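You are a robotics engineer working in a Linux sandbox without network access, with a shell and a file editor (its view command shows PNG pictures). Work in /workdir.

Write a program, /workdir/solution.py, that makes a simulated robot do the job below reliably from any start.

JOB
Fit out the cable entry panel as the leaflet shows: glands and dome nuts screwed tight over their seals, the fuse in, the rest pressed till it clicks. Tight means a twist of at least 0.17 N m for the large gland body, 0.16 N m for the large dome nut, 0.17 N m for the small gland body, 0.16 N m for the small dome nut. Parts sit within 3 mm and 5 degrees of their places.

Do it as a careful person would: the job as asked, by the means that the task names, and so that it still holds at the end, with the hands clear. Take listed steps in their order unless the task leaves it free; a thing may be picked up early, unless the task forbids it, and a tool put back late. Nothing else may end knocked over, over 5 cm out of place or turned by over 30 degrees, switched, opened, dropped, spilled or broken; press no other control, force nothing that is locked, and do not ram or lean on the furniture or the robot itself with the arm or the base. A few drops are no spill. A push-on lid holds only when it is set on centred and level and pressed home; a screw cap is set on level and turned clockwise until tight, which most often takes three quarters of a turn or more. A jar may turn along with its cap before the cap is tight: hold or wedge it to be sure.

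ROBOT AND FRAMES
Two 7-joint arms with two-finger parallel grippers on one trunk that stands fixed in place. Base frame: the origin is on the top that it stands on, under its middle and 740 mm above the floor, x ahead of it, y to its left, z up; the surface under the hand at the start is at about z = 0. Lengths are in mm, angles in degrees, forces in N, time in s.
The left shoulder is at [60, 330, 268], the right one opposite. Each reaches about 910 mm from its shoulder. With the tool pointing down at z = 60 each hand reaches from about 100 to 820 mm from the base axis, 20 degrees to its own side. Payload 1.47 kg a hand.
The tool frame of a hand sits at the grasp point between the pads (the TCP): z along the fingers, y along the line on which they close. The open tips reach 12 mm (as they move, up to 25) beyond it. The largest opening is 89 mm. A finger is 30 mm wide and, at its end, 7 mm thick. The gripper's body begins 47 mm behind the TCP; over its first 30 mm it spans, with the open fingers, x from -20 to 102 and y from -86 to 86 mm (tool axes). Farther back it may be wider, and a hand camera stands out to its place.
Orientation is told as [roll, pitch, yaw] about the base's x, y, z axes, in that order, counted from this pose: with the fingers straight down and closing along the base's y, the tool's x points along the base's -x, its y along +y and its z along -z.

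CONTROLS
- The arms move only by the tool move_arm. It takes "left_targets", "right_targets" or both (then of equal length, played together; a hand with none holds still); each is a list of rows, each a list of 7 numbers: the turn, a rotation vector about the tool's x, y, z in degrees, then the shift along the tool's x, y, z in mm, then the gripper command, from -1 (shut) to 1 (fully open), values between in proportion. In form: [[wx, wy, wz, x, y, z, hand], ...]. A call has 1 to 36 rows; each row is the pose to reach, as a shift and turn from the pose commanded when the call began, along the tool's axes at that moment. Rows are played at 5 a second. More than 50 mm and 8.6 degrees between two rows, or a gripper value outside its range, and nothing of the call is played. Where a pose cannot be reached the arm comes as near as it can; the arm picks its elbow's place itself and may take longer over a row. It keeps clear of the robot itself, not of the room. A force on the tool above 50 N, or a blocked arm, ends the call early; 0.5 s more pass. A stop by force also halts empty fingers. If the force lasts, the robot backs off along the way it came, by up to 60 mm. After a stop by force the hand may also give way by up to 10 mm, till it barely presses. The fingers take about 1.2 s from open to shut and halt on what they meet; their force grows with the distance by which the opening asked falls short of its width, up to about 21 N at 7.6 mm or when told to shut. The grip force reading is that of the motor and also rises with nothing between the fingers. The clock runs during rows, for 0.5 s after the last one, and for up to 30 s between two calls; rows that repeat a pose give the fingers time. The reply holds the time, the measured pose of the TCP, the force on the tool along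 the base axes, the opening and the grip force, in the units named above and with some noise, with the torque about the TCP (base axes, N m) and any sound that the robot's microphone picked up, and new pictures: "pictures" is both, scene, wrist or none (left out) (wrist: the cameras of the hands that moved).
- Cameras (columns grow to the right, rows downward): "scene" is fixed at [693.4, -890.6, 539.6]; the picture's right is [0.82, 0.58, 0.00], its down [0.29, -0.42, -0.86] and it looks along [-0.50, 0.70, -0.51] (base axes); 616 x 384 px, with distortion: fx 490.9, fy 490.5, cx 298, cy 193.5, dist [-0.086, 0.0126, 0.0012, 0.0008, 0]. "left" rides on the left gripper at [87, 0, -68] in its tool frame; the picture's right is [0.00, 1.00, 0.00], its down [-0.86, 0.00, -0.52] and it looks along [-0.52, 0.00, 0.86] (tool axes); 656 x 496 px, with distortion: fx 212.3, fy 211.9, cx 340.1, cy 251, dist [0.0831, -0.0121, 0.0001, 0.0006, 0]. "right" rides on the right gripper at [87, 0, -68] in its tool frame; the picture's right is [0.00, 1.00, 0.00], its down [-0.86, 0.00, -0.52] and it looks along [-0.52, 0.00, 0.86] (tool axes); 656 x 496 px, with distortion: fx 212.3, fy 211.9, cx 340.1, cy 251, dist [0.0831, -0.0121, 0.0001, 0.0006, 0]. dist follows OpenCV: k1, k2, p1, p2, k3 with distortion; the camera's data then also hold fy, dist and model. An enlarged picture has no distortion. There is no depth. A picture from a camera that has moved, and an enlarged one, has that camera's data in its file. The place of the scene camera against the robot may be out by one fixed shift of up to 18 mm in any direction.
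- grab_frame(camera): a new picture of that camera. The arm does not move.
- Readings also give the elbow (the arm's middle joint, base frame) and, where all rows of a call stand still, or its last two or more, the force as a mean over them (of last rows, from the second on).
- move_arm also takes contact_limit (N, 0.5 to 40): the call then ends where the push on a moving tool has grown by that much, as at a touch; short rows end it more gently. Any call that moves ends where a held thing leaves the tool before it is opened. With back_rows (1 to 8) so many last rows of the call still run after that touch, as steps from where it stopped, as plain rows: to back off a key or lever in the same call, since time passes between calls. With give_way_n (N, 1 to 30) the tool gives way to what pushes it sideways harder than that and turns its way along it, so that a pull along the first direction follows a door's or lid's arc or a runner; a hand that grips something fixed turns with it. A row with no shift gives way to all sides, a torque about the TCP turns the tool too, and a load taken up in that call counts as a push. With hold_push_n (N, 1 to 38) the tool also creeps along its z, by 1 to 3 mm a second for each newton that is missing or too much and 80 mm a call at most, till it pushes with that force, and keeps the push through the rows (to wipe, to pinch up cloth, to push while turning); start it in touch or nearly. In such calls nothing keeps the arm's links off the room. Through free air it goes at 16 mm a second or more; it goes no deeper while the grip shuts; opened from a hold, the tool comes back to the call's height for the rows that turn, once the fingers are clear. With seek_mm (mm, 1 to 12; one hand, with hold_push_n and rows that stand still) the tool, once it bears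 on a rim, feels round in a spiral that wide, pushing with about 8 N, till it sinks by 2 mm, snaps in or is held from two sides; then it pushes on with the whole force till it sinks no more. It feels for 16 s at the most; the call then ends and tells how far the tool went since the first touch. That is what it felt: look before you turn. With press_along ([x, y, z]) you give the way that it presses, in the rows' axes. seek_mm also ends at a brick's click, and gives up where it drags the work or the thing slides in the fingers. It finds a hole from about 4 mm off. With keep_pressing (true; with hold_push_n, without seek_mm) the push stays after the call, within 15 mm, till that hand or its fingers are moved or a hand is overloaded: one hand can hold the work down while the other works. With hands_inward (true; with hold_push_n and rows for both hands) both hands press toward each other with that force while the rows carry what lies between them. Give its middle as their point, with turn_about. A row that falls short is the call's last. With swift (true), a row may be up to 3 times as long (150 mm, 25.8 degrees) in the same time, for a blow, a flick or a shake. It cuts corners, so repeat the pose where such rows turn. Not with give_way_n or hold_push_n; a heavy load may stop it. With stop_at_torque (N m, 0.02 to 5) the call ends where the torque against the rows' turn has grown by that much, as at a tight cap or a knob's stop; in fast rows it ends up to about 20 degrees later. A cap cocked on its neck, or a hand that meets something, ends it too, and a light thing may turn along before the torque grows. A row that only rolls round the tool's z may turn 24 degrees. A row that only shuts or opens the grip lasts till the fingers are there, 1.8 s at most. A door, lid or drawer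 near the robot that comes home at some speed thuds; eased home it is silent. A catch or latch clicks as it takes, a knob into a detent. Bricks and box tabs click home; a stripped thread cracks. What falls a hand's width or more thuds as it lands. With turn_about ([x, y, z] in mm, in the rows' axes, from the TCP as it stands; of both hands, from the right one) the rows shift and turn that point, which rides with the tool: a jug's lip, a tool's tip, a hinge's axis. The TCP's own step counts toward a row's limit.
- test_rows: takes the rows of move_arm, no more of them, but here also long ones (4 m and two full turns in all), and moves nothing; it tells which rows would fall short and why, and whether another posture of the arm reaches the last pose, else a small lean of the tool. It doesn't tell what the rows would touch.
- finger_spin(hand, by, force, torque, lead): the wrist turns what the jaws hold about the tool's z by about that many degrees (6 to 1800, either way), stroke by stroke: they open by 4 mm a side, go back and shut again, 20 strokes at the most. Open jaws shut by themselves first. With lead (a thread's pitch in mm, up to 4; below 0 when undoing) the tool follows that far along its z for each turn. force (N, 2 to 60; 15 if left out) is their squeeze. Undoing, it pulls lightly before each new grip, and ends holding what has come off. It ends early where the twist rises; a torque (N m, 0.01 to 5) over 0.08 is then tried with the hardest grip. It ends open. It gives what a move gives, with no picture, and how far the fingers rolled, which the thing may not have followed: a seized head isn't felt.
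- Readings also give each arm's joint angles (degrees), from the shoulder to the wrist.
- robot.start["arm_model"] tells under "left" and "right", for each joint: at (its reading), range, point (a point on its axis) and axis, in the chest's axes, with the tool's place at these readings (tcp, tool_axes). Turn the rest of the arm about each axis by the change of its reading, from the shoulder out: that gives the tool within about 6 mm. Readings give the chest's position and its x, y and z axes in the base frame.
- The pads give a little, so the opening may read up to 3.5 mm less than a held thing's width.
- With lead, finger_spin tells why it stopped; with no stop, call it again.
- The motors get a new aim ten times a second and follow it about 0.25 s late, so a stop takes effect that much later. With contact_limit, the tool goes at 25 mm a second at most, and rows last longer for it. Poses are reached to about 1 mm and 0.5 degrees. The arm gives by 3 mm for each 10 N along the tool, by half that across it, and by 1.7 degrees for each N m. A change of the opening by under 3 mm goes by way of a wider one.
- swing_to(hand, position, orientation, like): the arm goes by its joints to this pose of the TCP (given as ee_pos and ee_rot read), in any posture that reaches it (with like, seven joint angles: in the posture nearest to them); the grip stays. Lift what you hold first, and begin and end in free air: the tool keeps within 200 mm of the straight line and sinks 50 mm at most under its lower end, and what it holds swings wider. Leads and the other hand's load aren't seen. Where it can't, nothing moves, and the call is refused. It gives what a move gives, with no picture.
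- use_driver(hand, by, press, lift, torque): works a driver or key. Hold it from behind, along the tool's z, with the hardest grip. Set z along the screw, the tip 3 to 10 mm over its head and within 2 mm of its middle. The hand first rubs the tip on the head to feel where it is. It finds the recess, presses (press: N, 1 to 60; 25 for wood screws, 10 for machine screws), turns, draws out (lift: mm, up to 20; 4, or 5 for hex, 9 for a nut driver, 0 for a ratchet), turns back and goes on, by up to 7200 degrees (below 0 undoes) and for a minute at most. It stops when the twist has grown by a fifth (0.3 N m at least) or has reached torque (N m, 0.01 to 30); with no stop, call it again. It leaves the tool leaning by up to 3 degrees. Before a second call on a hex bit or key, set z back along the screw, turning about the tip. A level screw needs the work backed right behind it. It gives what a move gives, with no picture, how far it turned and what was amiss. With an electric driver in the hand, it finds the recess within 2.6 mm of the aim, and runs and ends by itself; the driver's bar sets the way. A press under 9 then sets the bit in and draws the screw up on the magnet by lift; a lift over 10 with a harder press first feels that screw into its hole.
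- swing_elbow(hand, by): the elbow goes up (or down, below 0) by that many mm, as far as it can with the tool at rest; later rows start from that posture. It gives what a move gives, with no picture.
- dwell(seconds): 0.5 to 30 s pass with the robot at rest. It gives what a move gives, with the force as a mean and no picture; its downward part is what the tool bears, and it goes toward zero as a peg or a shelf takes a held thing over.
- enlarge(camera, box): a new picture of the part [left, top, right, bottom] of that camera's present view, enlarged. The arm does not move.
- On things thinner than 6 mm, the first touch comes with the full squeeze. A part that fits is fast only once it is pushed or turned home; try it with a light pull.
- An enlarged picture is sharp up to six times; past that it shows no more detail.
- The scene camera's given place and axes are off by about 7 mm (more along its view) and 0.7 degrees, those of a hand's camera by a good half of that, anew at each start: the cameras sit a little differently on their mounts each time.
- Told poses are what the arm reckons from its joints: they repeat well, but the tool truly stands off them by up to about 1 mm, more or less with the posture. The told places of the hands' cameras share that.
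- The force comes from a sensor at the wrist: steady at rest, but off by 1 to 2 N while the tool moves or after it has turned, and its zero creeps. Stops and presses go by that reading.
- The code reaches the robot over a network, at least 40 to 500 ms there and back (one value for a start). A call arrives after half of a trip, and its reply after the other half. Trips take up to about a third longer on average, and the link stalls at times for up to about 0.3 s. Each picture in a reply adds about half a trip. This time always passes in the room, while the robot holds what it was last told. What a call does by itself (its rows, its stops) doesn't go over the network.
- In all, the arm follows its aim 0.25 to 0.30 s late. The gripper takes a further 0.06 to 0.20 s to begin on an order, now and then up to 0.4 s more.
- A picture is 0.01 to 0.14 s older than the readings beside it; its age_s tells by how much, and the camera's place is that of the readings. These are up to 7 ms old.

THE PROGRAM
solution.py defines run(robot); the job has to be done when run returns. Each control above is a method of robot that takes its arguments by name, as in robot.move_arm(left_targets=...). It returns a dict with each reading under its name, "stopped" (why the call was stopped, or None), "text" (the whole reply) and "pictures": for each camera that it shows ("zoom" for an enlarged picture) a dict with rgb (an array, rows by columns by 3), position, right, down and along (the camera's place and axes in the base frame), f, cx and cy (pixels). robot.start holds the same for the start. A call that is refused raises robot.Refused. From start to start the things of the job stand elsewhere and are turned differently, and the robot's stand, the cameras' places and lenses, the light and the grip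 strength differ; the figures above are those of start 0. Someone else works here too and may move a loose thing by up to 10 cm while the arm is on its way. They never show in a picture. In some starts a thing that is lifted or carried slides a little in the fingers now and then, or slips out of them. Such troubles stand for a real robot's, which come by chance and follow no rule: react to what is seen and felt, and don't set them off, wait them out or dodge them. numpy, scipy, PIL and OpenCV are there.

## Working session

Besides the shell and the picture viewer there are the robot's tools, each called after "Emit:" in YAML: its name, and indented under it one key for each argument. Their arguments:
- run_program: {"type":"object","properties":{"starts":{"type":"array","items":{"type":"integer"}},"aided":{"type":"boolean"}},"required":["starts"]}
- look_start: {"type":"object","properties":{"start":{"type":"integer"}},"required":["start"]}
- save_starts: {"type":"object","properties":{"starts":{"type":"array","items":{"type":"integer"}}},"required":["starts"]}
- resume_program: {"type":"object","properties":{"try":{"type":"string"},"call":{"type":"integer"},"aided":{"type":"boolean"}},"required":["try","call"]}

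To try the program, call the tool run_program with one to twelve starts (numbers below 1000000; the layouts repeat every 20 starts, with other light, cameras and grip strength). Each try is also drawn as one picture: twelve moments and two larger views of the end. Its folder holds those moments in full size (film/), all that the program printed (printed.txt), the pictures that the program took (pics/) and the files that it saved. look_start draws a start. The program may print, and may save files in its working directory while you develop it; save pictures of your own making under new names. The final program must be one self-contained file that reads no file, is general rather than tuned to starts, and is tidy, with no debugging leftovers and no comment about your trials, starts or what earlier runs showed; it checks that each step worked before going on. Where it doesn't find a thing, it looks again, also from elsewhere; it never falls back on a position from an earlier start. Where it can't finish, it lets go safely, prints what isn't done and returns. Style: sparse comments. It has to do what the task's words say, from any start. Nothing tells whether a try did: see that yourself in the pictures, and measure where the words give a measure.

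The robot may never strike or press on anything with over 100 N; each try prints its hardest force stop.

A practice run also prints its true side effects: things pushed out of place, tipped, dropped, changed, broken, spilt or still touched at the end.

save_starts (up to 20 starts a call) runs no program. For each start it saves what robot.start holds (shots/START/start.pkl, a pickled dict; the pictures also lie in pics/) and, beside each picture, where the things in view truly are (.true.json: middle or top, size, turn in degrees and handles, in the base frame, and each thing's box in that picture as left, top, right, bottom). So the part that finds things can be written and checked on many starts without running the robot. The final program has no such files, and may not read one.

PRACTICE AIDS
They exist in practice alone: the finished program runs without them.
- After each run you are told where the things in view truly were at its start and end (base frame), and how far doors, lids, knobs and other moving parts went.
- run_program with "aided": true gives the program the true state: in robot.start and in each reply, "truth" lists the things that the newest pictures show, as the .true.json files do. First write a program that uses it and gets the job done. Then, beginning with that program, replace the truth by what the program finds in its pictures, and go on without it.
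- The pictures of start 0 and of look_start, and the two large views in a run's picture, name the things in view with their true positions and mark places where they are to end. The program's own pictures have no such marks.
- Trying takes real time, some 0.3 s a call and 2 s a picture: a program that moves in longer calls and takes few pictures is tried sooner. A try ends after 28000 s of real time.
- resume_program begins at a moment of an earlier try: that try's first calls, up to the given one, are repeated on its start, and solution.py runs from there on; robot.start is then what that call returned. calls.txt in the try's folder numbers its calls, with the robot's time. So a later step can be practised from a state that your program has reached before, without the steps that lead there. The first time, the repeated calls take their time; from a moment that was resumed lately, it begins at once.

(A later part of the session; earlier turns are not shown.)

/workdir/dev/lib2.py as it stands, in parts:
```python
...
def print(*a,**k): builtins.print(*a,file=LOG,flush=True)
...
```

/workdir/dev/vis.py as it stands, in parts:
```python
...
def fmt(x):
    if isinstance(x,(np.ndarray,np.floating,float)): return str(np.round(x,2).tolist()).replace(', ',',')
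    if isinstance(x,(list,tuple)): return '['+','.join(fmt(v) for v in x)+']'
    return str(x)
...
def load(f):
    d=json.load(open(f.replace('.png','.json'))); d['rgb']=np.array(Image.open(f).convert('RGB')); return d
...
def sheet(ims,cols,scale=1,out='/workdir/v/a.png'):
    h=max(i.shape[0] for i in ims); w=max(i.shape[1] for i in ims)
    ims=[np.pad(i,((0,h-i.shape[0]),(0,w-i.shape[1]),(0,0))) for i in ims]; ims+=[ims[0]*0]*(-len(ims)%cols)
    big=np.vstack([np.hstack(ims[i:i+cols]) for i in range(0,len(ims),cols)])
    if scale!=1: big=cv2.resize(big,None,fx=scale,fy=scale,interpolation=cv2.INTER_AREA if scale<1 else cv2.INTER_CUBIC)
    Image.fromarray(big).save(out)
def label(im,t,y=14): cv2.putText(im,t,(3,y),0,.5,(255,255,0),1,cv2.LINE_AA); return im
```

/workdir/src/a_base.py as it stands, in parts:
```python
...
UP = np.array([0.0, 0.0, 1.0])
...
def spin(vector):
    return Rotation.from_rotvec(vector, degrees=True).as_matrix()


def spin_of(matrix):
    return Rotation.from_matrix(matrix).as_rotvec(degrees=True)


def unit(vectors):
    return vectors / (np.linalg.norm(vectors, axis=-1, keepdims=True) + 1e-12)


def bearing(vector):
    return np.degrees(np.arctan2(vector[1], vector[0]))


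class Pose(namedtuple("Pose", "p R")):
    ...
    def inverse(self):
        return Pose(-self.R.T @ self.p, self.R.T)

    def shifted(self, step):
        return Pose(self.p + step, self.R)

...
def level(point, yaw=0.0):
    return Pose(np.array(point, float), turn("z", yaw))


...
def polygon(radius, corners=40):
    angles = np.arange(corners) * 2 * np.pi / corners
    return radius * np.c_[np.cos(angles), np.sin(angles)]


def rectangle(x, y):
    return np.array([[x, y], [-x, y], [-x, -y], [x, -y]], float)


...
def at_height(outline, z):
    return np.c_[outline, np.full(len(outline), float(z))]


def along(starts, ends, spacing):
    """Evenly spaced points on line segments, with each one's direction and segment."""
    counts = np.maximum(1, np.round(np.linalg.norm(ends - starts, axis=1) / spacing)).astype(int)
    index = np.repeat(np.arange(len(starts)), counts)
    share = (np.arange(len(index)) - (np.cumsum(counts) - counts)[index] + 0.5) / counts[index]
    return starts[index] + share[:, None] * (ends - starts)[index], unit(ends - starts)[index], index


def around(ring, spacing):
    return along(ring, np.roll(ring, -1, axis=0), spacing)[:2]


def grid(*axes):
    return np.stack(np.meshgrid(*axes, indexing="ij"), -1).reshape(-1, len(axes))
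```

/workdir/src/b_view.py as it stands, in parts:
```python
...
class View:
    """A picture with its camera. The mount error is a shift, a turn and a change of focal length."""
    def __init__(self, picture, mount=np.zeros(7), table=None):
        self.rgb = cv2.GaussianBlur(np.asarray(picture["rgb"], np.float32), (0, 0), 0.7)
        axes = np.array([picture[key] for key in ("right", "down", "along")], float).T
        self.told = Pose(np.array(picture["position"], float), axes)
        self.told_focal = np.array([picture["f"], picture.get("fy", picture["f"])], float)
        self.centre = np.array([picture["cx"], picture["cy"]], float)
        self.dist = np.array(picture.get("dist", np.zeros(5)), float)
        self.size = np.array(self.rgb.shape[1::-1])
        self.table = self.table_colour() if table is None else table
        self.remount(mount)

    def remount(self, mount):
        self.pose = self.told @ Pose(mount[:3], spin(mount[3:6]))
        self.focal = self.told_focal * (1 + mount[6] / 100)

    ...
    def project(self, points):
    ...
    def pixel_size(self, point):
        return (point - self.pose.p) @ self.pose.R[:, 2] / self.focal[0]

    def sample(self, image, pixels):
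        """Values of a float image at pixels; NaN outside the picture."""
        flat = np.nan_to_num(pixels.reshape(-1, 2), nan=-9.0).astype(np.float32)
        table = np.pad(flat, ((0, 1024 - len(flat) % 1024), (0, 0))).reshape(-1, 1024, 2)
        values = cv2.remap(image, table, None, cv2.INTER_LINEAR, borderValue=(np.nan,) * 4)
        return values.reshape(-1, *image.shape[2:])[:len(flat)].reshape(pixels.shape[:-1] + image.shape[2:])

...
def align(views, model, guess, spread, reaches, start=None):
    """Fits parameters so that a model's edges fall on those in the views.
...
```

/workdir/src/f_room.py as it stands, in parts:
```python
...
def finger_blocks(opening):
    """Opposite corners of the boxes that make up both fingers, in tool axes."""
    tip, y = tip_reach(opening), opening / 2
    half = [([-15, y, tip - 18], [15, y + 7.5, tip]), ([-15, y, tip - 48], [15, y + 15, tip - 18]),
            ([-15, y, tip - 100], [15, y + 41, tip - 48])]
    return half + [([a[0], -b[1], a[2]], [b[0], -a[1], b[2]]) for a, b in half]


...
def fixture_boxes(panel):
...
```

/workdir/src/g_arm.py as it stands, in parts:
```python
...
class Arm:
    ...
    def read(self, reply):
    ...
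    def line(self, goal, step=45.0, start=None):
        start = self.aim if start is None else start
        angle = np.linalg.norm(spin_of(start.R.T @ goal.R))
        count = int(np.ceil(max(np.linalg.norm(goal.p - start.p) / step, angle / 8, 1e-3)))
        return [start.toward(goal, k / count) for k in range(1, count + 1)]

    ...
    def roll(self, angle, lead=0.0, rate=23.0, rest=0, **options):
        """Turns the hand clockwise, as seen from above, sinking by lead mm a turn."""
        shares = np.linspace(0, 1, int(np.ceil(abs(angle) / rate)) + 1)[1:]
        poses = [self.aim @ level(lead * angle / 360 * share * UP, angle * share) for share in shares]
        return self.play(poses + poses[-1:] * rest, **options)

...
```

Emit:
run_program:
  starts: [0,1,4,9,11,14,17]
  aided: true

```text
start 0: the program ran to its end; ended at 177 s after 124 calls; force stops 0; side effects: none; picture: runs/017_start0/film.png
truly, at the start (base frame, mm): blue gland seal middle [214.0, 52.0, 11.0], turned -67.0 degrees; fuse middle [586.0, -307.0, 20.0], turned -41.0 degrees; large gland body middle [21.0, -151.0, 16.0], turned -25.0 degrees; large dome nut middle [297.0, -62.0, 11.0], turned -34.0 degrees; small gland body middle [89.0, -64.0, 16.0], turned -59.0 degrees; small dome nut middle [55.0, 68.0, 11.0], turned -55.0 degrees; mains inlet middle [483.0, -241.0, 14.0], turned -34.0 degrees; green indicator middle [616.0, -333.0, 22.0], turned -41.0 degrees; white grommet middle [386.0, -410.0, 9.0], turned -35.0 degrees; fuse holder middle [555.0, -281.0, 20.0], turned -41.0 degrees; fuse cap middle [499.0, -386.0, 7.0], turned -79.0 degrees; leaflet middle [488.0, 20.0, 133.0], turned -42.0 degrees; parts block middle [586.0, -307.0, 8.0],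 turned -41.0 degrees
truly, at the end (base frame, mm): red gland seal middle [167.0, -44.0, 11.0], turned -24.0 degrees; blue gland seal middle [214.0, 52.0, 11.0], turned -67.0 degrees; fuse middle [586.0, -307.0, 20.0], turned -41.0 degrees; large gland body middle [21.0, -151.0, 16.0], turned -25.0 degrees; large dome nut middle [297.0, -62.0, 11.0], turned -34.0 degrees; small gland body middle [89.0, -64.0, 16.0], turned -59.0 degrees; small dome nut middle [55.0, 68.0, 11.0], turned -55.0 degrees; mains inlet middle [483.0, -241.0, 14.0], turned -34.0 degrees; green indicator middle [616.0, -333.0, 22.0], turned -41.0 degrees; white grommet middle [386.0, -410.0, 9.0], turned -35.0 degrees; fuse holder middle [555.0, -281.0, 20.0], turned -41.0 degrees; fuse cap middle [499.0, -386.0, 7.0], turned -79.0 degrees; leaflet middle [488.0, 20.0, 133.0], turned -42.0 degrees

start 1: the program ran to its end; ended at 116 s after 114 calls; force stops 0; side effects: none; picture: runs/017_start1/film.png
truly, at the start (base frame, mm): red gland seal middle [474.0, 366.0, 11.0], turned -161.0 degrees; blue gland seal middle [515.0, 409.0, 11.0], turned -131.0 degrees; fuse middle [239.0, -48.0, 20.0], turned -126.0 degrees; large gland body middle [389.0, 447.0, 16.0], turned -116.0 degrees; large dome nut middle [440.0, 196.0, 11.0], turned -76.0 degrees; small gland body middle [433.0, 508.0, 16.0], turned -105.0 degrees; small dome nut middle [447.0, 304.0, 11.0], turned -108.0 degrees; mains inlet middle [51.0, 79.0, 14.0], turned -128.0 degrees; green indicator middle [216.0, -81.0, 22.0], turned -126.0 degrees; white grommet middle [118.0, -87.0, 9.0], turned -117.0 degrees; fuse holder middle [263.0, -16.0, 20.0], turned -126.0 degrees; leaflet middle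 [553.0, -17.0, 133.0], turned -130.0 degrees; parts block middle [239.0, -48.0, 8.0], turned -126.0 degrees
truly, at the end (base frame, mm): red gland seal middle [474.0, 366.0, 11.0], turned -161.0 degrees; blue gland seal middle [515.0, 409.0, 11.0], turned -131.0 degrees; fuse middle [239.0, -48.0, 20.0], turned -126.0 degrees; large gland body middle [389.0, 447.0, 16.0], turned -116.0 degrees; large dome nut middle [440.0, 196.0, 11.0], turned -76.0 degrees; small gland body middle [433.0, 508.0, 16.0], turned -105.0 degrees; small dome nut middle [447.0, 304.0, 11.0], turned -108.0 degrees; mains inlet middle [51.0, 79.0, 14.0], turned -128.0 degrees; green indicator middle [216.0, -81.0, 22.0], turned -126.0 degrees; white grommet middle [118.0, -87.0, 9.0], turned -117.0 degrees; fuse holder middle [263.0, -16.0, 20.0], turned -126.0 degrees; fuse cap middle [136.0, -17.0, 7.0], turned -109.0 degrees; parts block middle [239.0, -48.0, 8.0], turned -126.0 degrees; leaflet middle [553.0, -17.0, 133.0], turned -130.0 degrees

start 4: the program ran to its end; ended at 129 s after 120 calls; force stops 0; side effects: none; picture: runs/017_start4/film.png
truly, at the start (base frame, mm): red gland seal middle [124.0, -61.0, 11.0], turned -48.0 degrees; blue gland seal middle [79.0, 60.0, 11.0], turned -17.0 degrees; fuse middle [475.0, -161.0, 20.0], turned -42.0 degrees; large gland body middle [276.0, 0.0, 16.0], turned 1.0 degrees; large dome nut middle [235.0, 121.0, 11.0], turned -15.0 degrees; small gland body middle [116.0, 23.0, 16.0], turned -18.0 degrees; small dome nut middle [277.0, 192.0, 11.0], turned -26.0 degrees; mains inlet middle [461.0, -306.0, 14.0], turned 15.0 degrees; green indicator middle [504.0, -188.0, 22.0], turned -42.0 degrees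; white grommet middle [469.0, -379.0, 9.0], turned -48.0 degrees; fuse holder middle [445.0, -135.0, 20.0], turned -42.0 degrees; fuse cap middle [397.0, -303.0, 7.0], turned -51.0 degrees; leaflet middle [591.0, 34.0, 133.0], turned -33.0 degrees; parts block middle [475.0, -161.0, 8.0], turned -42.0 degrees
truly, at the end (base frame, mm): red gland seal middle [124.0, -61.0, 11.0], turned -48.0 degrees; blue gland seal middle [79.0, 60.0, 11.0], turned -17.0 degrees; fuse middle [475.0, -161.0, 20.0], turned -42.0 degrees; large gland body middle [276.0, 0.0, 16.0], turned 1.0 degrees; large dome nut middle [235.0, 121.0, 11.0], turned -15.0 degrees; small gland body middle [116.0, 23.0, 16.0], turned -18.0 degrees; small dome nut middle [277.0, 192.0, 11.0], turned -26.0 degrees; mains inlet middle [461.0, -306.0, 14.0], turned 15.0 degrees; green indicator middle [504.0, -188.0, 22.0], turned -42.0 degrees; white grommet middle [469.0, -379.0, 9.0], turned -48.0 degrees; fuse holder middle [445.0, -135.0, 20.0], turned -42.0 degrees; fuse cap middle [397.0, -303.0, 7.0], turned -51.0 degrees; parts block middle [475.0, -161.0, 8.0], turned -42.0 degrees; leaflet middle [591.0, 34.0, 133.0], turned -33.0 degrees

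start 9: the program ran to its end; ended at 131 s after 118 calls; force stops 0; side effects: none; picture: runs/017_start9/film.png
truly, at the start (base frame, mm): red gland seal middle [213.0, 16.0, 11.0], turned -67.0 degrees; blue gland seal middle [291.0, 57.0, 11.0], turned -41.0 degrees; fuse middle [508.0, -186.0, 20.0], turned -39.0 degrees; large gland body middle [130.0, -87.0, 16.0], turned -20.0 degrees; large dome nut middle [125.0, 22.0, 11.0], turned -28.0 degrees; small gland body middle [28.0, -87.0, 16.0], turned -61.0 degrees; small dome nut middle [209.0, 108.0, 11.0], turned 6.0 degrees; mains inlet middle [474.0, -370.0, 14.0], turned -9.0 degrees; green indicator middle [539.0, -211.0, 22.0], turned -39.0 degrees; white grommet middle [559.0, -352.0, 9.0], turned -35.0 degrees; fuse holder middle [477.0, -161.0, 20.0], turned -39.0 degrees; fuse cap middle [520.0, -113.0, 7.0], turned -22.0 degrees; leaflet middle [560.0, 77.0, 133.0], turned -36.0 degrees; parts block middle [508.0, -186.0, 8.0], turned -39.0 degrees
truly, at the end (base frame, mm): red gland seal middle [213.0, 16.0, 11.0], turned -67.0 degrees; blue gland seal middle [291.0, 57.0, 11.0], turned -41.0 degrees; fuse middle [508.0, -186.0, 20.0], turned -39.0 degrees; large gland body middle [130.0, -87.0, 16.0], turned -20.0 degrees; large dome nut middle [125.0, 22.0, 11.0], turned -28.0 degrees; small gland body middle [28.0, -87.0, 16.0], turned -61.0 degrees; small dome nut middle [209.0, 108.0, 11.0], turned 6.0 degrees; mains inlet middle [474.0, -370.0, 14.0], turned -9.0 degrees; green indicator middle [539.0, -211.0, 22.0], turned -39.0 degrees; white grommet middle [559.0, -352.0, 9.0], turned -35.0 degrees; fuse holder middle [477.0, -161.0, 20.0], turned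 -39.0 degrees; fuse cap middle [520.0, -113.0, 7.0], turned -22.0 degrees; leaflet middle [560.0, 77.0, 133.0], turned -36.0 degrees; parts block middle [508.0, -186.0, 8.0], turned -39.0 degrees

start 11: the program ran to its end; ended at 125 s after 138 calls; force stops 0; side effects: none; picture: runs/017_start11/film.png
truly, at the start (base frame, mm): red gland seal middle [304.0, 6.0, 11.0], turned -25.0 degrees; blue gland seal middle [124.0, 3.0, 11.0], turned -14.0 degrees; fuse middle [596.0, -211.0, 20.0], turned -23.0 degrees; large gland body middle [120.0, -171.0, 16.0], turned -29.0 degrees; large dome nut middle [357.0, 118.0, 11.0], turned -58.0 degrees; small gland body middle [87.0, -71.0, 16.0], turned -24.0 degrees; small dome nut middle [174.0, 166.0, 11.0], turned -4.0 degrees; mains inlet middle [467.0, -172.0, 14.0], turned 19.0 degrees; green indicator middle [633.0, -226.0, 22.0], turned -23.0 degrees; white grommet middle [471.0, -397.0, 9.0], turned -15.0 degrees; fuse holder middle [559.0, -195.0, 20.0], turned -23.0 degrees; fuse cap middle [531.0, -247.0, 7.0], turned -40.0 degrees; leaflet middle [631.0, 10.0, 133.0], turned -51.0 degrees; parts block middle [596.0, -211.0, 8.0], turned -23.0 degrees
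truly, at the end (base frame, mm): red gland seal middle [304.0, 6.0, 11.0], turned -25.0 degrees; blue gland seal middle [124.0, 3.0, 11.0], turned -14.0 degrees; fuse middle [596.0, -211.0, 20.0], turned -23.0 degrees; large gland body middle [120.0, -171.0, 16.0], turned -29.0 degrees; large dome nut middle [357.0, 118.0, 11.0], turned -58.0 degrees; small gland body middle [87.0, -71.0, 16.0], turned -24.0 degrees; small dome nut middle [174.0, 166.0, 11.0], turned -4.0 degrees; mains inlet middle [467.0, -172.0, 14.0], turned 19.0 degrees; green indicator middle [633.0, -226.0, 22.0], turned -23.0 degrees; white grommet middle [471.0, -397.0, 9.0], turned -15.0 degrees; fuse holder middle [559.0, -195.0, 20.0], turned -23.0 degrees; fuse cap middle [531.0, -247.0, 7.0], turned -40.0 degrees; leaflet middle [631.0, 10.0, 133.0], turned -51.0 degrees

start 14: the program ran to its end; ended at 133 s after 120 calls; force stops 0; side effects: none; picture: runs/017_start14/film.png
truly, at the start (base frame, mm): red gland seal middle [404.0, 441.0, 11.0], turned -130.0 degrees; blue gland seal middle [459.0, 451.0, 11.0], turned -104.0 degrees; fuse middle [231.0, -9.0, 20.0], turned -122.0 degrees; large gland body middle [295.0, 356.0, 16.0], turned -144.0 degrees; large dome nut middle [486.0, 231.0, 11.0], turned -74.0 degrees; small gland body middle [407.0, 518.0, 16.0], turned -140.0 degrees; small dome nut middle [545.0, 278.0, 11.0], turned -108.0 degrees; mains inlet middle [24.0, 104.0, 14.0], turned -82.0 degrees; green indicator middle [210.0, -43.0, 22.0], turned -122.0 degrees; white grommet middle [140.0, -87.0, 9.0], turned -156.0 degrees; fuse holder middle [253.0, 25.0, 20.0], turned -122.0 degrees; leaflet middle [558.0, 39.0, 133.0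], turned -129.0 degrees; parts block middle [231.0, -9.0, 8.0], turned -122.0 degrees
truly, at the end (base frame, mm): red gland seal middle [404.0, 441.0, 11.0], turned -130.0 degrees; blue gland seal middle [459.0, 451.0, 11.0], turned -104.0 degrees; fuse middle [231.0, -9.0, 20.0], turned -122.0 degrees; large gland body middle [295.0, 356.0, 16.0], turned -144.0 degrees; large dome nut middle [486.0, 231.0, 11.0], turned -74.0 degrees; small gland body middle [407.0, 518.0, 16.0], turned -140.0 degrees; small dome nut middle [545.0, 278.0, 11.0], turned -108.0 degrees; mains inlet middle [24.0, 104.0, 14.0], turned -82.0 degrees; green indicator middle [210.0, -43.0, 22.0], turned -122.0 degrees; white grommet middle [140.0, -87.0, 9.0], turned -156.0 degrees; fuse holder middle [253.0, 25.0, 20.0], turned -122.0 degrees; fuse cap middle [142.0, 44.0, 7.0], turned -155.0 degrees; parts block middle [231.0, -9.0, 8.0], turned -122.0 degrees; leaflet middle [558.0, 39.0, 133.0], turned -129.0 degrees

start 17: the program ran to its end; ended at 129 s after 120 calls; force stops 0; side effects: none; picture: runs/017_start17/film.png
truly, at the start (base frame, mm): red gland seal middle [505.0, 182.0, 11.0], turned -143.0 degrees; blue gland seal middle [494.0, 396.0, 11.0], turned -165.0 degrees; fuse middle [218.0, -40.0, 20.0], turned -119.0 degrees; large gland body middle [426.0, 400.0, 16.0], turned -152.0 degrees; large dome nut middle [535.0, 242.0, 11.0], turned -94.0 degrees; small gland body middle [416.0, 513.0, 16.0], turned -91.0 degrees; small dome nut middle [604.0, 398.0, 11.0], turned -110.0 degrees; mains inlet middle [115.0, 134.0, 14.0], turned -80.0 degrees; green indicator middle [199.0, -75.0, 22.0], turned -119.0 degrees; white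 grommet middle [130.0, -22.0, 9.0], turned -142.0 degrees; fuse holder middle [238.0, -5.0, 20.0], turned -119.0 degrees; leaflet middle [519.0, 0.0, 133.0], turned -137.0 degrees; parts block middle [218.0, -40.0, 8.0], turned -119.0 degrees
truly, at the end (base frame, mm): red gland seal middle [505.0, 182.0, 11.0], turned -143.0 degrees; blue gland seal middle [494.0, 396.0, 11.0], turned -165.0 degrees; fuse middle [218.0, -40.0, 20.0], turned -119.0 degrees; large gland body middle [426.0, 400.0, 16.0], turned -152.0 degrees; large dome nut middle [535.0, 242.0, 11.0], turned -94.0 degrees; small gland body middle [416.0, 513.0, 16.0], turned -91.0 degrees; small dome nut middle [604.0, 398.0, 11.0], turned -110.0 degrees; mains inlet middle [46.0, 141.0, 14.0], turned -85.0 degrees; green indicator middle [199.0, -75.0, 22.0], turned -119.0 degrees; white grommet middle [130.0, -22.0, 9.0], turned -142.0 degrees; fuse holder middle [238.0, -5.0, 20.0], turned -119.0 degrees; fuse cap middle [146.0, 54.0, 7.0], turned -115.0 degrees; leaflet middle [519.0, 0.0, 133.0], turned -137.0 degrees; parts block middle [218.0, -40.0, 8.0], turned -119.0 degrees
```

```bash
cd /workdir; for s in 0 1 4 9 11 14 17; do echo == $s; grep -E "test:|calib|no way|stopped|reach" runs/017_start$s/log.txt | cut -c1-150 | awk '!/test:/ || n++<2'; tail -3 runs/017_start$s/printed.txt; done
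```

```text
== 0
35 calibration [0.46,-0.32,5.83,0.1,-0.17,-0.18,0.04,290.79,-201.04,-44.85] 0.79
56 calibration [0.75,-0.76,5.33,0.01,-0.1,0.06,0.22,291.0,-202.53,-44.93] 0.82
147    test: right hand would fall short: row 4 (row 4: joint 4, 7 at its end (1 is at the shoulder); short by 9.0 mm and 0.0 degrees; another posture
147    test: right hand would fall short: row 4 (row 4: joint 4, 7 at its end (1 is at the shoulder); short by 9.0 mm and 0.0 degrees; another posture
147   no way to [21.0,-151.0,67.71] -150.0
== 1
27 calibration [1.19,-0.0,3.74,0.23,0.46,0.0,0.03,291.7,204.2,-135.01] 0.77
45 calibration [2.47,0.45,2.62,0.39,0.37,0.07,-0.03,292.17,203.34,-135.0] 0.81
== 4
27 calibration [0.8,3.46,3.4,-0.08,0.28,-0.01,0.03,291.46,-134.52,-45.16] 0.82
43 calibration [-0.39,3.79,2.18,-0.07,0.36,-0.1,0.35,290.75,-134.37,-45.17] 0.81
== 9
28 calibration [-0.75,1.2,6.05,0.16,-0.41,-0.08,0.05,325.94,-165.67,-44.72] 0.83
45 calibration [1.51,1.19,5.43,0.14,-0.5,0.24,0.21,326.78,-167.5,-45.02] 0.85
== 11
28 calibration [1.44,4.4,-0.84,-0.04,-0.36,-0.36,0.0,325.39,-165.43,-44.69] 0.87
43 calibration [4.26,2.73,-1.29,-0.21,-0.49,-0.04,0.02,326.84,-167.07,-45.06] 0.84
80    test: right hand would fall short: row 13, 14, 15 (row 13: the arm would meet the robot's body; short by 17.0 mm and 7.0 degrees; no clear postu
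80    test: right hand would fall short: row 14 (row 14: the arm would meet the robot's body; short by 7.0 mm and 2.0 degrees; no clear posture reache
80   no way to [104.11,-213.1,130.0] 0.0
87   no way to [120.0,-171.0,67.71] 0.0
== 14
29 calibration [2.94,-2.44,-0.13,0.33,0.42,-0.35,0.01,291.58,203.34,-134.92] 0.78
48 calibration [3.47,-2.38,-2.03,0.4,0.36,-0.35,0.14,291.9,203.08,-134.88] 0.83
== 17
28 calibration [0.8,1.19,1.24,0.06,0.03,-0.08,0.01,290.58,202.83,-135.1] 0.75
47 calibration [-1.05,1.36,-0.1,0.15,0.15,-0.23,0.06,291.32,203.18,-134.89] 0.8
```

```bash
cd /workdir; cat >> dev/vis.py <<'E'
def cases(pattern):
    out=[]
    for f in sorted(glob.glob(f'/workdir/runs/{pattern}/cases.pkl')):
        with open(f,'rb') as h:
            while True:
                try: c=pickle.load(h)
                except EOFError: break
                c['run']=f.split('/')[-2]; c['hand']=Pose(*c['hand']); out.append(c)
    return out
def view(c): return View(c['picture'],c['mount'],c['table'])
E
cd dev; python3 - <<'E'
from vis import *
C=cases('017_start4')
names=sorted({c['name'] for c in C}); ims=[]
for n in names:
    for c in C:
        if c['name']==n:
            im=c['picture']['rgb']; h,w=im.shape[:2]; s=min(h,w); im=im[(h-s)//2:(h+s)//2,(w-s)//2:(w+s)//2]
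            ims.append(label(cv2.resize(im,(320,320),interpolation=cv2.INTER_AREA),f"{n} {c['tag']} {w}x{h}"))
sheet(ims,6)
E
```

```text
(no output)
```

View /workdir/v/a.png

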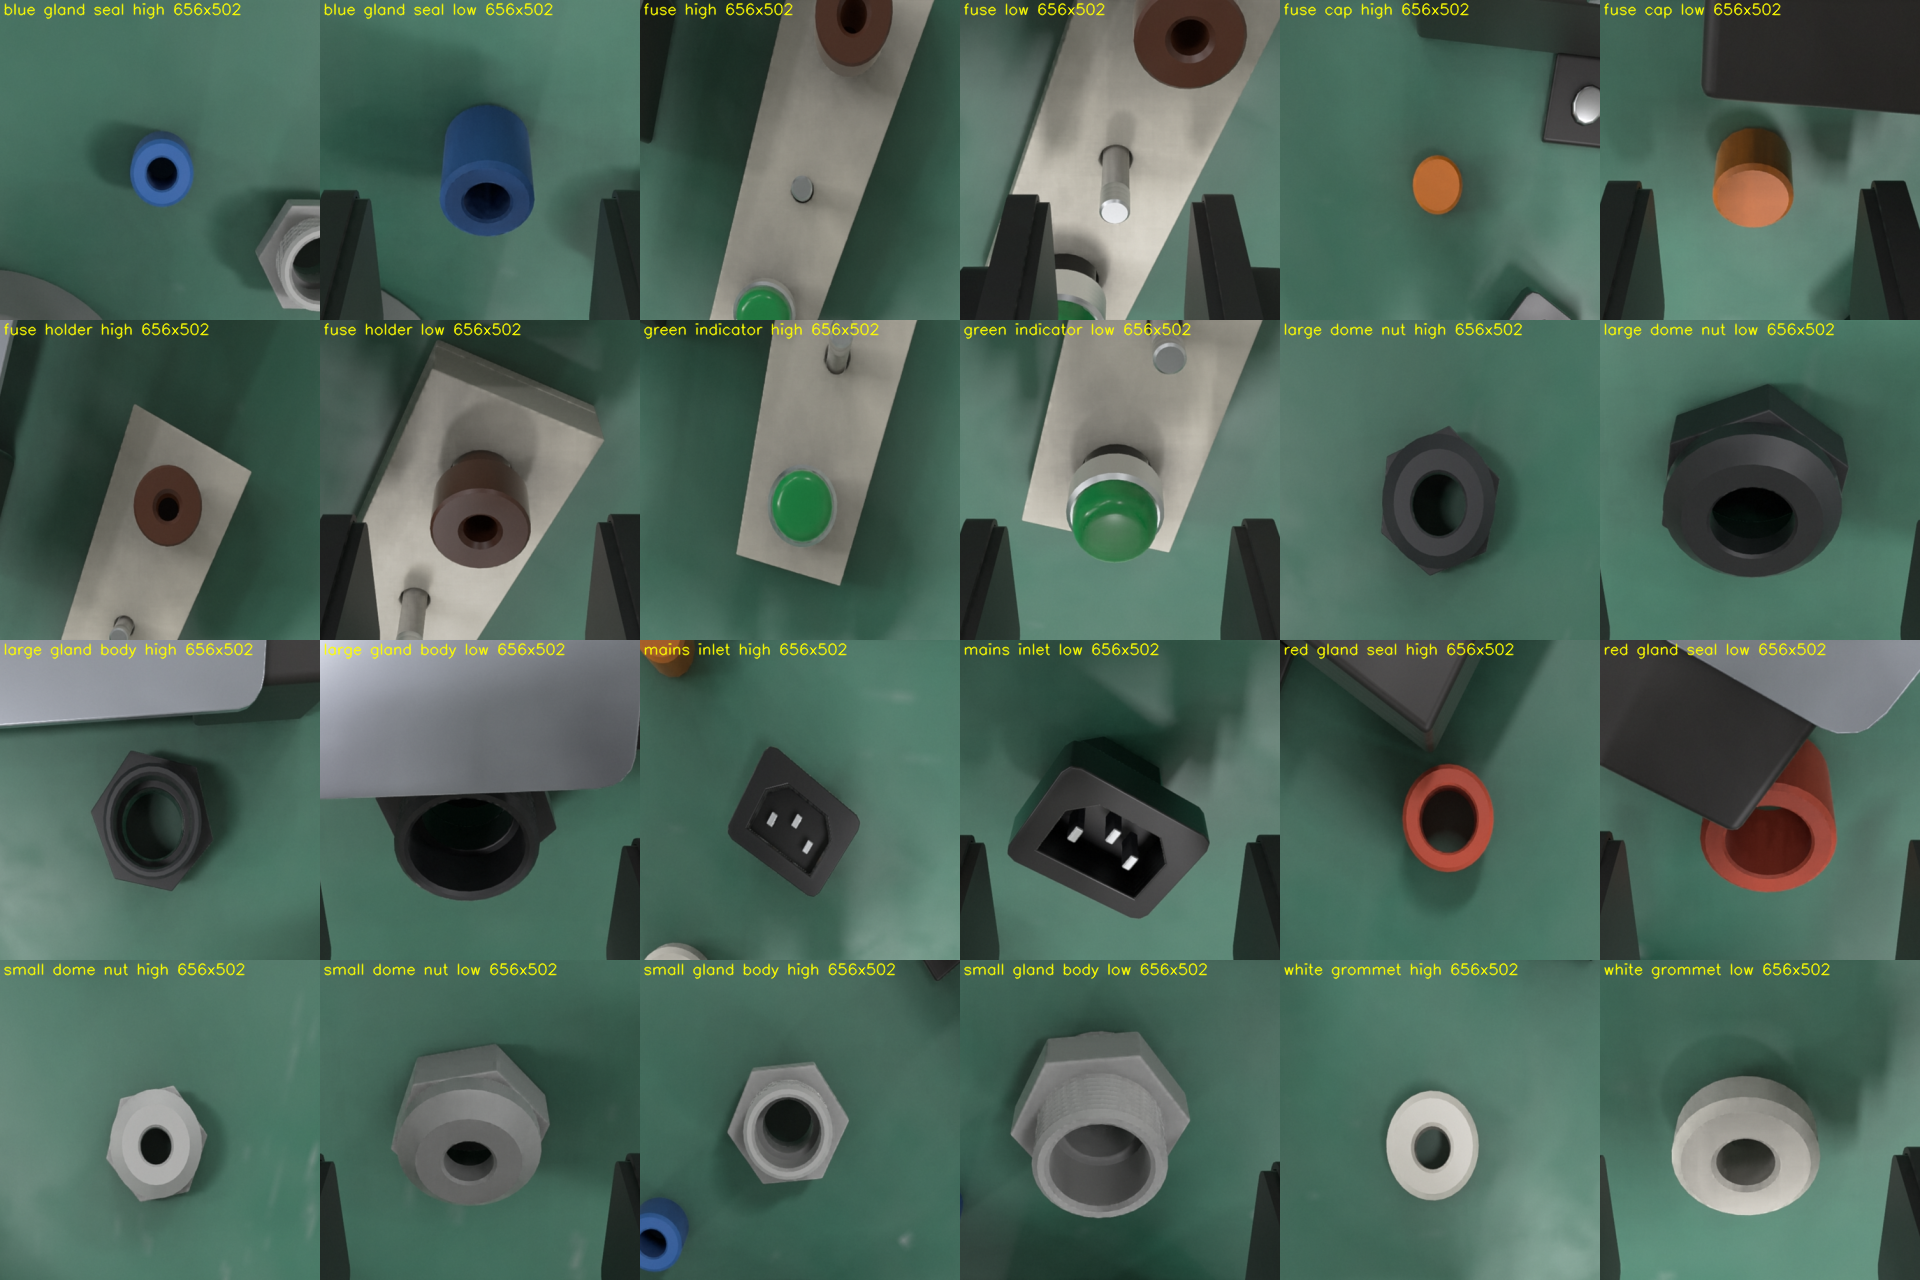

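```bash
cd /workdir; cat > src/d_shape.py <<'E'


# ---------------------------------------------------------------- shapes

class Solid:
    """The convex body between two rings of corners that run anticlockwise."""

    def __init__(self, low, high):
        self.low, self.high = low, high
        self.sides = unit(np.cross(np.roll(low, -1, axis=0) - low, high - low))
        axis = unit(high.mean(0) - low.mean(0))
        self.normals = np.vstack([self.sides, axis, -axis])
        self.offsets = (self.normals * np.vstack([low, high[0], low[0]])).sum(1)

    def hides(self, points, eye, margin):
        room = self.offsets + margin - points @ self.normals.T
        rate = (eye - points) @ self.normals.T
        share = room / np.where(rate == 0, 1e-9, rate)
        return np.where(rate >= 0, share, 1).min(1) > np.maximum(np.where(rate < 0, share, 0).max(1), 0)


def cuboid(pose, low, high):
    ring = rectangle(*(np.subtract(high, low)[:2] / 2)) + np.add(low, high)[:2] / 2
    return Solid(pose(at_height(ring, low[2])), pose(at_height(ring, high[2])))


def in_sight(points, eye, solids, margin):
    hidden = np.zeros(len(points), bool)
    for solid in solids:
        hidden |= solid.hides(points, eye, margin)
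    return ~hidden


def lathe(*profile):
    rings = [at_height(polygon(radius), z) for z, radius in profile]
    return [Solid(low, high) for low, high in zip(rings, rings[1:]) if high[0, 2] > low[0, 2]]


def prism(low, high, outline):
    return [Solid(at_height(outline, low), at_height(outline, high))]


def hexagon(across_flats):
    return polygon(across_flats / np.sqrt(3), 6)


class Shape:
    """A stack of solids standing on z = 0, with the rims of its openings. Period is its symmetry in degrees."""

    def __init__(self, solids, rims=(), period=0):
        self.solids, self.period = solids, period
        corners = np.vstack([np.vstack([solid.low, solid.high]) for solid in solids])
        self.height, self.radius = corners[:, 2].max(), np.linalg.norm(corners[:, :2], axis=1).max()
        self.spacing = min(1.5, self.radius / 8)
        rings = {ring.tobytes(): ring for solid in solids for ring in (solid.low, solid.high)}
        creases = [around(ring, self.spacing) for ring in rings.values()]
        creases += [along(s.low, s.high, self.spacing)[:2] for s in solids if len(s.low) < 10]
        self.creases = [np.vstack(column) for column in zip(*creases)]
        self.rims = [around(at_height(polygon(rim) if np.isscalar(rim) else rim, z), self.spacing) for z, rim in rims]

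    def outline(self, eye):
        """The edge points that an eye sees, and their tangents."""
        edges = [self.creases]
        for solid in self.solids:
            facing = (solid.sides * (eye - solid.low)).sum(1) > 0
            limb = facing != np.roll(facing, 1)
            if len(solid.low) >= 10 and limb.any():
                edges.append(along(solid.low[limb], solid.high[limb], self.spacing)[:2])
        points, tangents = (np.vstack(column) for column in zip(*edges))
        keep = in_sight(points, eye, self.solids, -0.05)
        keep &= np.linalg.norm(np.cross(tangents, unit(eye - points)), axis=1) > 0.35
        edges = [(points[keep], tangents[keep])] + (self.rims if eye[2] > self.height else [])
        return [np.vstack(column) for column in zip(*edges)]

    def visible(self, pose, view, screens=()):
        points, tangents = self.outline(pose.inverse()(view.pose.p))
        keep = in_sight(pose(points), view.pose.p, [*view.screens, *screens], 0.4)
        return points[keep], tangents[keep]

    def box(self, pose, margin):
        side = self.radius + margin
        return pose(grid([-side, side], [-side, side], [-margin / 2, self.height + margin / 2]))


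def search(shape, views, poses, shifts, blur, screens=()):
    """Among the poses, each moved by each of the shifts, the one whose outline best lies on edges."""
    scores = np.zeros((len(poses), len(shifts)))
    for view in views:
        sigma = blur / view.pixel_size(poses[0].p)
        smooth = cv2.GaussianBlur(view.rgb, (0, 0), sigma)
        gain = 2.5 * np.hypot(sigma, 1) / 8 / np.sqrt(smooth.mean(2, keepdims=True) + 10)
        slopes = [cv2.Sobel(smooth, -1, *order) * gain.astype(np.float32) for order in ((1, 0), (0, 1))]
        for row, pose in zip(scores, poses):
            points, tangents = (array[::2] for array in shape.visible(pose, view, screens))
            if len(points) < 5:
                continue
            normals = unit(view.project(pose(points + 0.1 * tangents)) - view.project(pose(points))) @ [[0, -1], [1, 0]]
            pixels = view.project(pose(points) + shifts[:, None])
            x, y = (view.sample(slope, pixels) for slope in slopes)
            across = np.linalg.norm(x * normals[:, :1] + y * normals[:, 1:], axis=2)
            lengthwise = np.linalg.norm(y * normals[:, :1] - x * normals[:, 1:], axis=2)
            row += np.nan_to_num(np.tanh(across / 2) - np.tanh(lengthwise / 2)).mean(1)
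    pose, shift = np.unravel_index(scores.argmax(), scores.shape)
    return poses[pose].shifted(shifts[shift]), scores.max() / len(views)


def refine(shape, views, guess, spread, reaches=(1.5, 1, 0.6, 0.4), frame=None, start=None, screens=()):
    """Fits a shape's pose. Spread is the doubt about the guess: three shifts and three turns of the frame."""
    frame = guess if frame is None else frame

    def pose_of(x):
        return frame @ Pose(x[:3], spin(x[3:])) @ frame.inverse() @ guess

    def model(x, view):
        return *shape.visible(pose_of(x), view, screens), lambda x, points: pose_of(x)(points)

    if start is not None:
        step = frame.inverse() @ start @ guess.inverse() @ frame
        start = np.r_[step.p, spin_of(step.R)]
    x, support = align(views, model, np.zeros(6), spread, reaches, start)
    return pose_of(x), support
E
python3 - <<'E'
f='/workdir/src/b_view.py'; s=open(f).read()
s=s.replace("        self.remount(mount)\n\n    def remount","        self.screens = []\n        self.remount(mount)\n\n    def remount")
open(f,'w').write(s)
E
cat > dev/t2.py <<'E'
from vis import *
GEO={
'large gland body':dict(l=[[(0,15.3),(8,15.3)],[(18,16),(31,16)]],p=[(8,18,37)],r=[(31,13.3)]),
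'small gland body':dict(l=[[(0,12),(8,12)],[(18,12.5),(31,12.5)]],p=[(8,18,30)],r=[(31,10)]),
'large dome nut':dict(l=[[(10,18.4),(16,18.4),(21,14)]],p=[(0,10,37)],r=[(21,9.5),(20,8.5)]),
'small dome nut':dict(l=[[(10,14.9),(16,14.9),(21,10.5)]],p=[(0,10,30)],r=[(21,5.8),(20,4.8)]),
'red gland seal':dict(l=[[(0,12.5),(20.5,12.5),(22,11)]],p=[],r=[(22,8.3)]),
'blue gland seal':dict(l=[[(0,9),(20.5,9),(22,7.5)]],p=[],r=[(22,4.5)]),
'white grommet':dict(l=[[(0,10.7),(7,10.7)],[(7,15),(15,15),(17,13)]],p=[],r=[(17,6.5),(16,5.5)]),
'fuse cap':dict(l=[[(0,8),(13,8),(14,7)]],p=[],r=[]),
'fuse holder':dict(l=[[(0,6.3),(20,6.3)],[(20,10),(31,10)]],p=[],r=[(31,4.5),(30,3.3)]),
'green indicator':dict(l=[[(0,7.7),(20,7.7)],[(20,11),(27,11),(28,10)],[(28,9.3),(34,9.3),(36,7)]],p=[],r=[]),
'fuse':dict(l=[[(0,3),(31.5,3),(32,2.5)]],p=[],r=[]),
}
def make(g): return Shape(sum([lathe(*l) for l in g['l']],[])+sum([prism(a,b,hexagon(w)) for a,b,w in g['p']],[]),g['r'],60 if g['p'] else 0)
def groups(name):
    G={}
    for c in ALL:
        if c['name']==name: G.setdefault(c['run'],[]).append(c)
    for run,cs in G.items():
        t=cs[-1]['truth']; su=pickle.load(open(f'/workdir/runs/{run}/setup.pkl','rb')); panel=Pose(*su['panel']); V=[]
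        if cs[0]['truth']['centre']!=t['centre']: print('MOVED between looks',run,name)
        for c in cs:
            v=view(c); v.screens=[cuboid(c['hand'],*b) for b in finger_blocks(c['opening'])]+[cuboid(b.pose,-b.half,b.half) for b in fixture_boxes(panel)[:2]]
            if t['foot_top_z'][0]>0: v.screens.append(cuboid(level([*t['centre'][:2],0]),[-20,-20,0],[20,20,15.6]))
            V.append(v)
        yield run,V,level([*t['centre'][:2],t['foot_top_z'][0]],t['yaw'])
ALL=cases('01[67]_*')
def fit(sh,V,T):
    g,sc=search(sh,V,[T],grid(np.arange(-4,4.1,.5),np.arange(-4,4.1,.5),[0]),.5)
    return refine(sh,V,g,[2,2,.7,0,0,3 if sh.period else 0])
if __name__=='__main__':
  tiles=[]
  for n,g in GEO.items():
    sh=make(g); rs=np.arange(0,23,.1); zs=np.arange(37,-1,-.1); acc=np.zeros((len(zs),len(rs))); cnt=acc*0; out=[]
    for run,V,T in groups(n):
        P,su=fit(sh,V,T); out.append(np.r_[P.p-T.p,su])
        if su<.4: continue
        for v in V:
            eye=P.inverse()(v.pose.p)
            if np.hypot(*eye[:2])<50: continue
            a=np.radians(bearing(eye)+np.arange(-180,180,8)); R,Z=np.meshgrid(rs,zs)
            G=[cv2.Sobel(v.rgb,-1,*o)/8 for o in((1,0),(0,1))]
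            for an in a:
                d=np.array([np.cos(an),np.sin(an),0]); W=P(R[...,None]*d+Z[...,None]*UP); u=v.project(W); nn=unit(v.project(W+P.R@np.cross(UP,d)*.1)-u)@[[0,-1],[1,0]]
                e=np.linalg.norm(v.sample(G[0],u)*nn[...,:1]+v.sample(G[1],u)*nn[...,1:],axis=2); acc+=np.nan_to_num(np.tanh(e/5)); cnt+=1
    out=np.array(out); print(n,fmt(np.median(out,0)),fmt(out.std(0)),fmt(out[:,3]))
    im=np.dstack([np.clip(acc/cnt/(acc/cnt).max()*255,0,255).astype(np.uint8)]*3); im=cv2.resize(im,None,fx=1.4,fy=1.4)
    for l in g['l']+[g['r']]:
        for z,r in l: cv2.circle(im,(int(r*14),int((37-z)*14)),2,(255,0,0),-1)
    for r in range(0,23,5): cv2.line(im,(r*14,520),(r*14,531),(0,255,0))
    for z in range(0,37,5): cv2.line(im,(0,(37-z)*14),(8,(37-z)*14),(0,255,0))
    tiles.append(label(im,n))
  sheet(tiles,6)
E
cd dev; time python3 t2.py
```

```text
large gland body [0.51,0.12,0.14,0.5] [0.7,1.09,0.49,0.02] [0.5,0.5,0.5,0.5,0.53,0.5,0.49,0.5,0.46]
small gland body [0.17,0.46,0.4,0.52] [0.74,1.16,0.46,0.03] [0.48,0.52,0.55,0.5,0.57,0.49,0.54,0.48,0.57]
large dome nut [0.34,0.38,0.83,0.47] [0.41,1.1,0.38,0.02] [0.47,0.49,0.47,0.46,0.51,0.47,0.45,0.47,0.45]
small dome nut [0.3,0.4,0.95,0.43] [0.72,1.25,0.45,0.03] [0.44,0.47,0.44,0.39,0.47,0.43,0.43,0.4,0.41]
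red gland seal [0.24,0.97,0.65,0.58] [0.67,1.16,0.41,0.05] [0.56,0.56,0.64,0.58,0.67,0.58,0.61,0.5,0.65]
blue gland seal [0.06,0.32,0.38,0.55] [0.7,1.39,0.32,0.03] [0.48,0.53,0.59,0.56,0.57,0.54,0.52,0.58]
white grommet [-0.06,0.27,0.6,0.61] [0.58,1.32,0.27,0.06] [0.61,0.63,0.55,0.64,0.69,0.57,0.71,0.52,0.6]
fuse cap [0.21,0.1,0.28,0.82] [0.42,1.35,0.22,0.1] [0.88,0.92,0.82,0.88,0.89,0.62,0.78,0.65,0.82]
fuse holder [0.26,0.78,0.29,0.69] [0.32,1.27,0.13,0.06] [0.69,0.82,0.63,0.65,0.83,0.74,0.69,0.7,0.68]
green indicator [0.13,0.53,0.16,0.47] [0.72,1.38,0.26,0.04] [0.45,0.48,0.49,0.5,0.54,0.47,0.45,0.4,0.44]
fuse [0.38,0.2,0.0,0.67] [0.65,1.42,0.2,0.05] [0.72,0.67,0.73,0.72,0.58,0.68,0.66,0.63,0.64]
real	1m15.927s
user	1m14.860s
sys	0m0.873s
```

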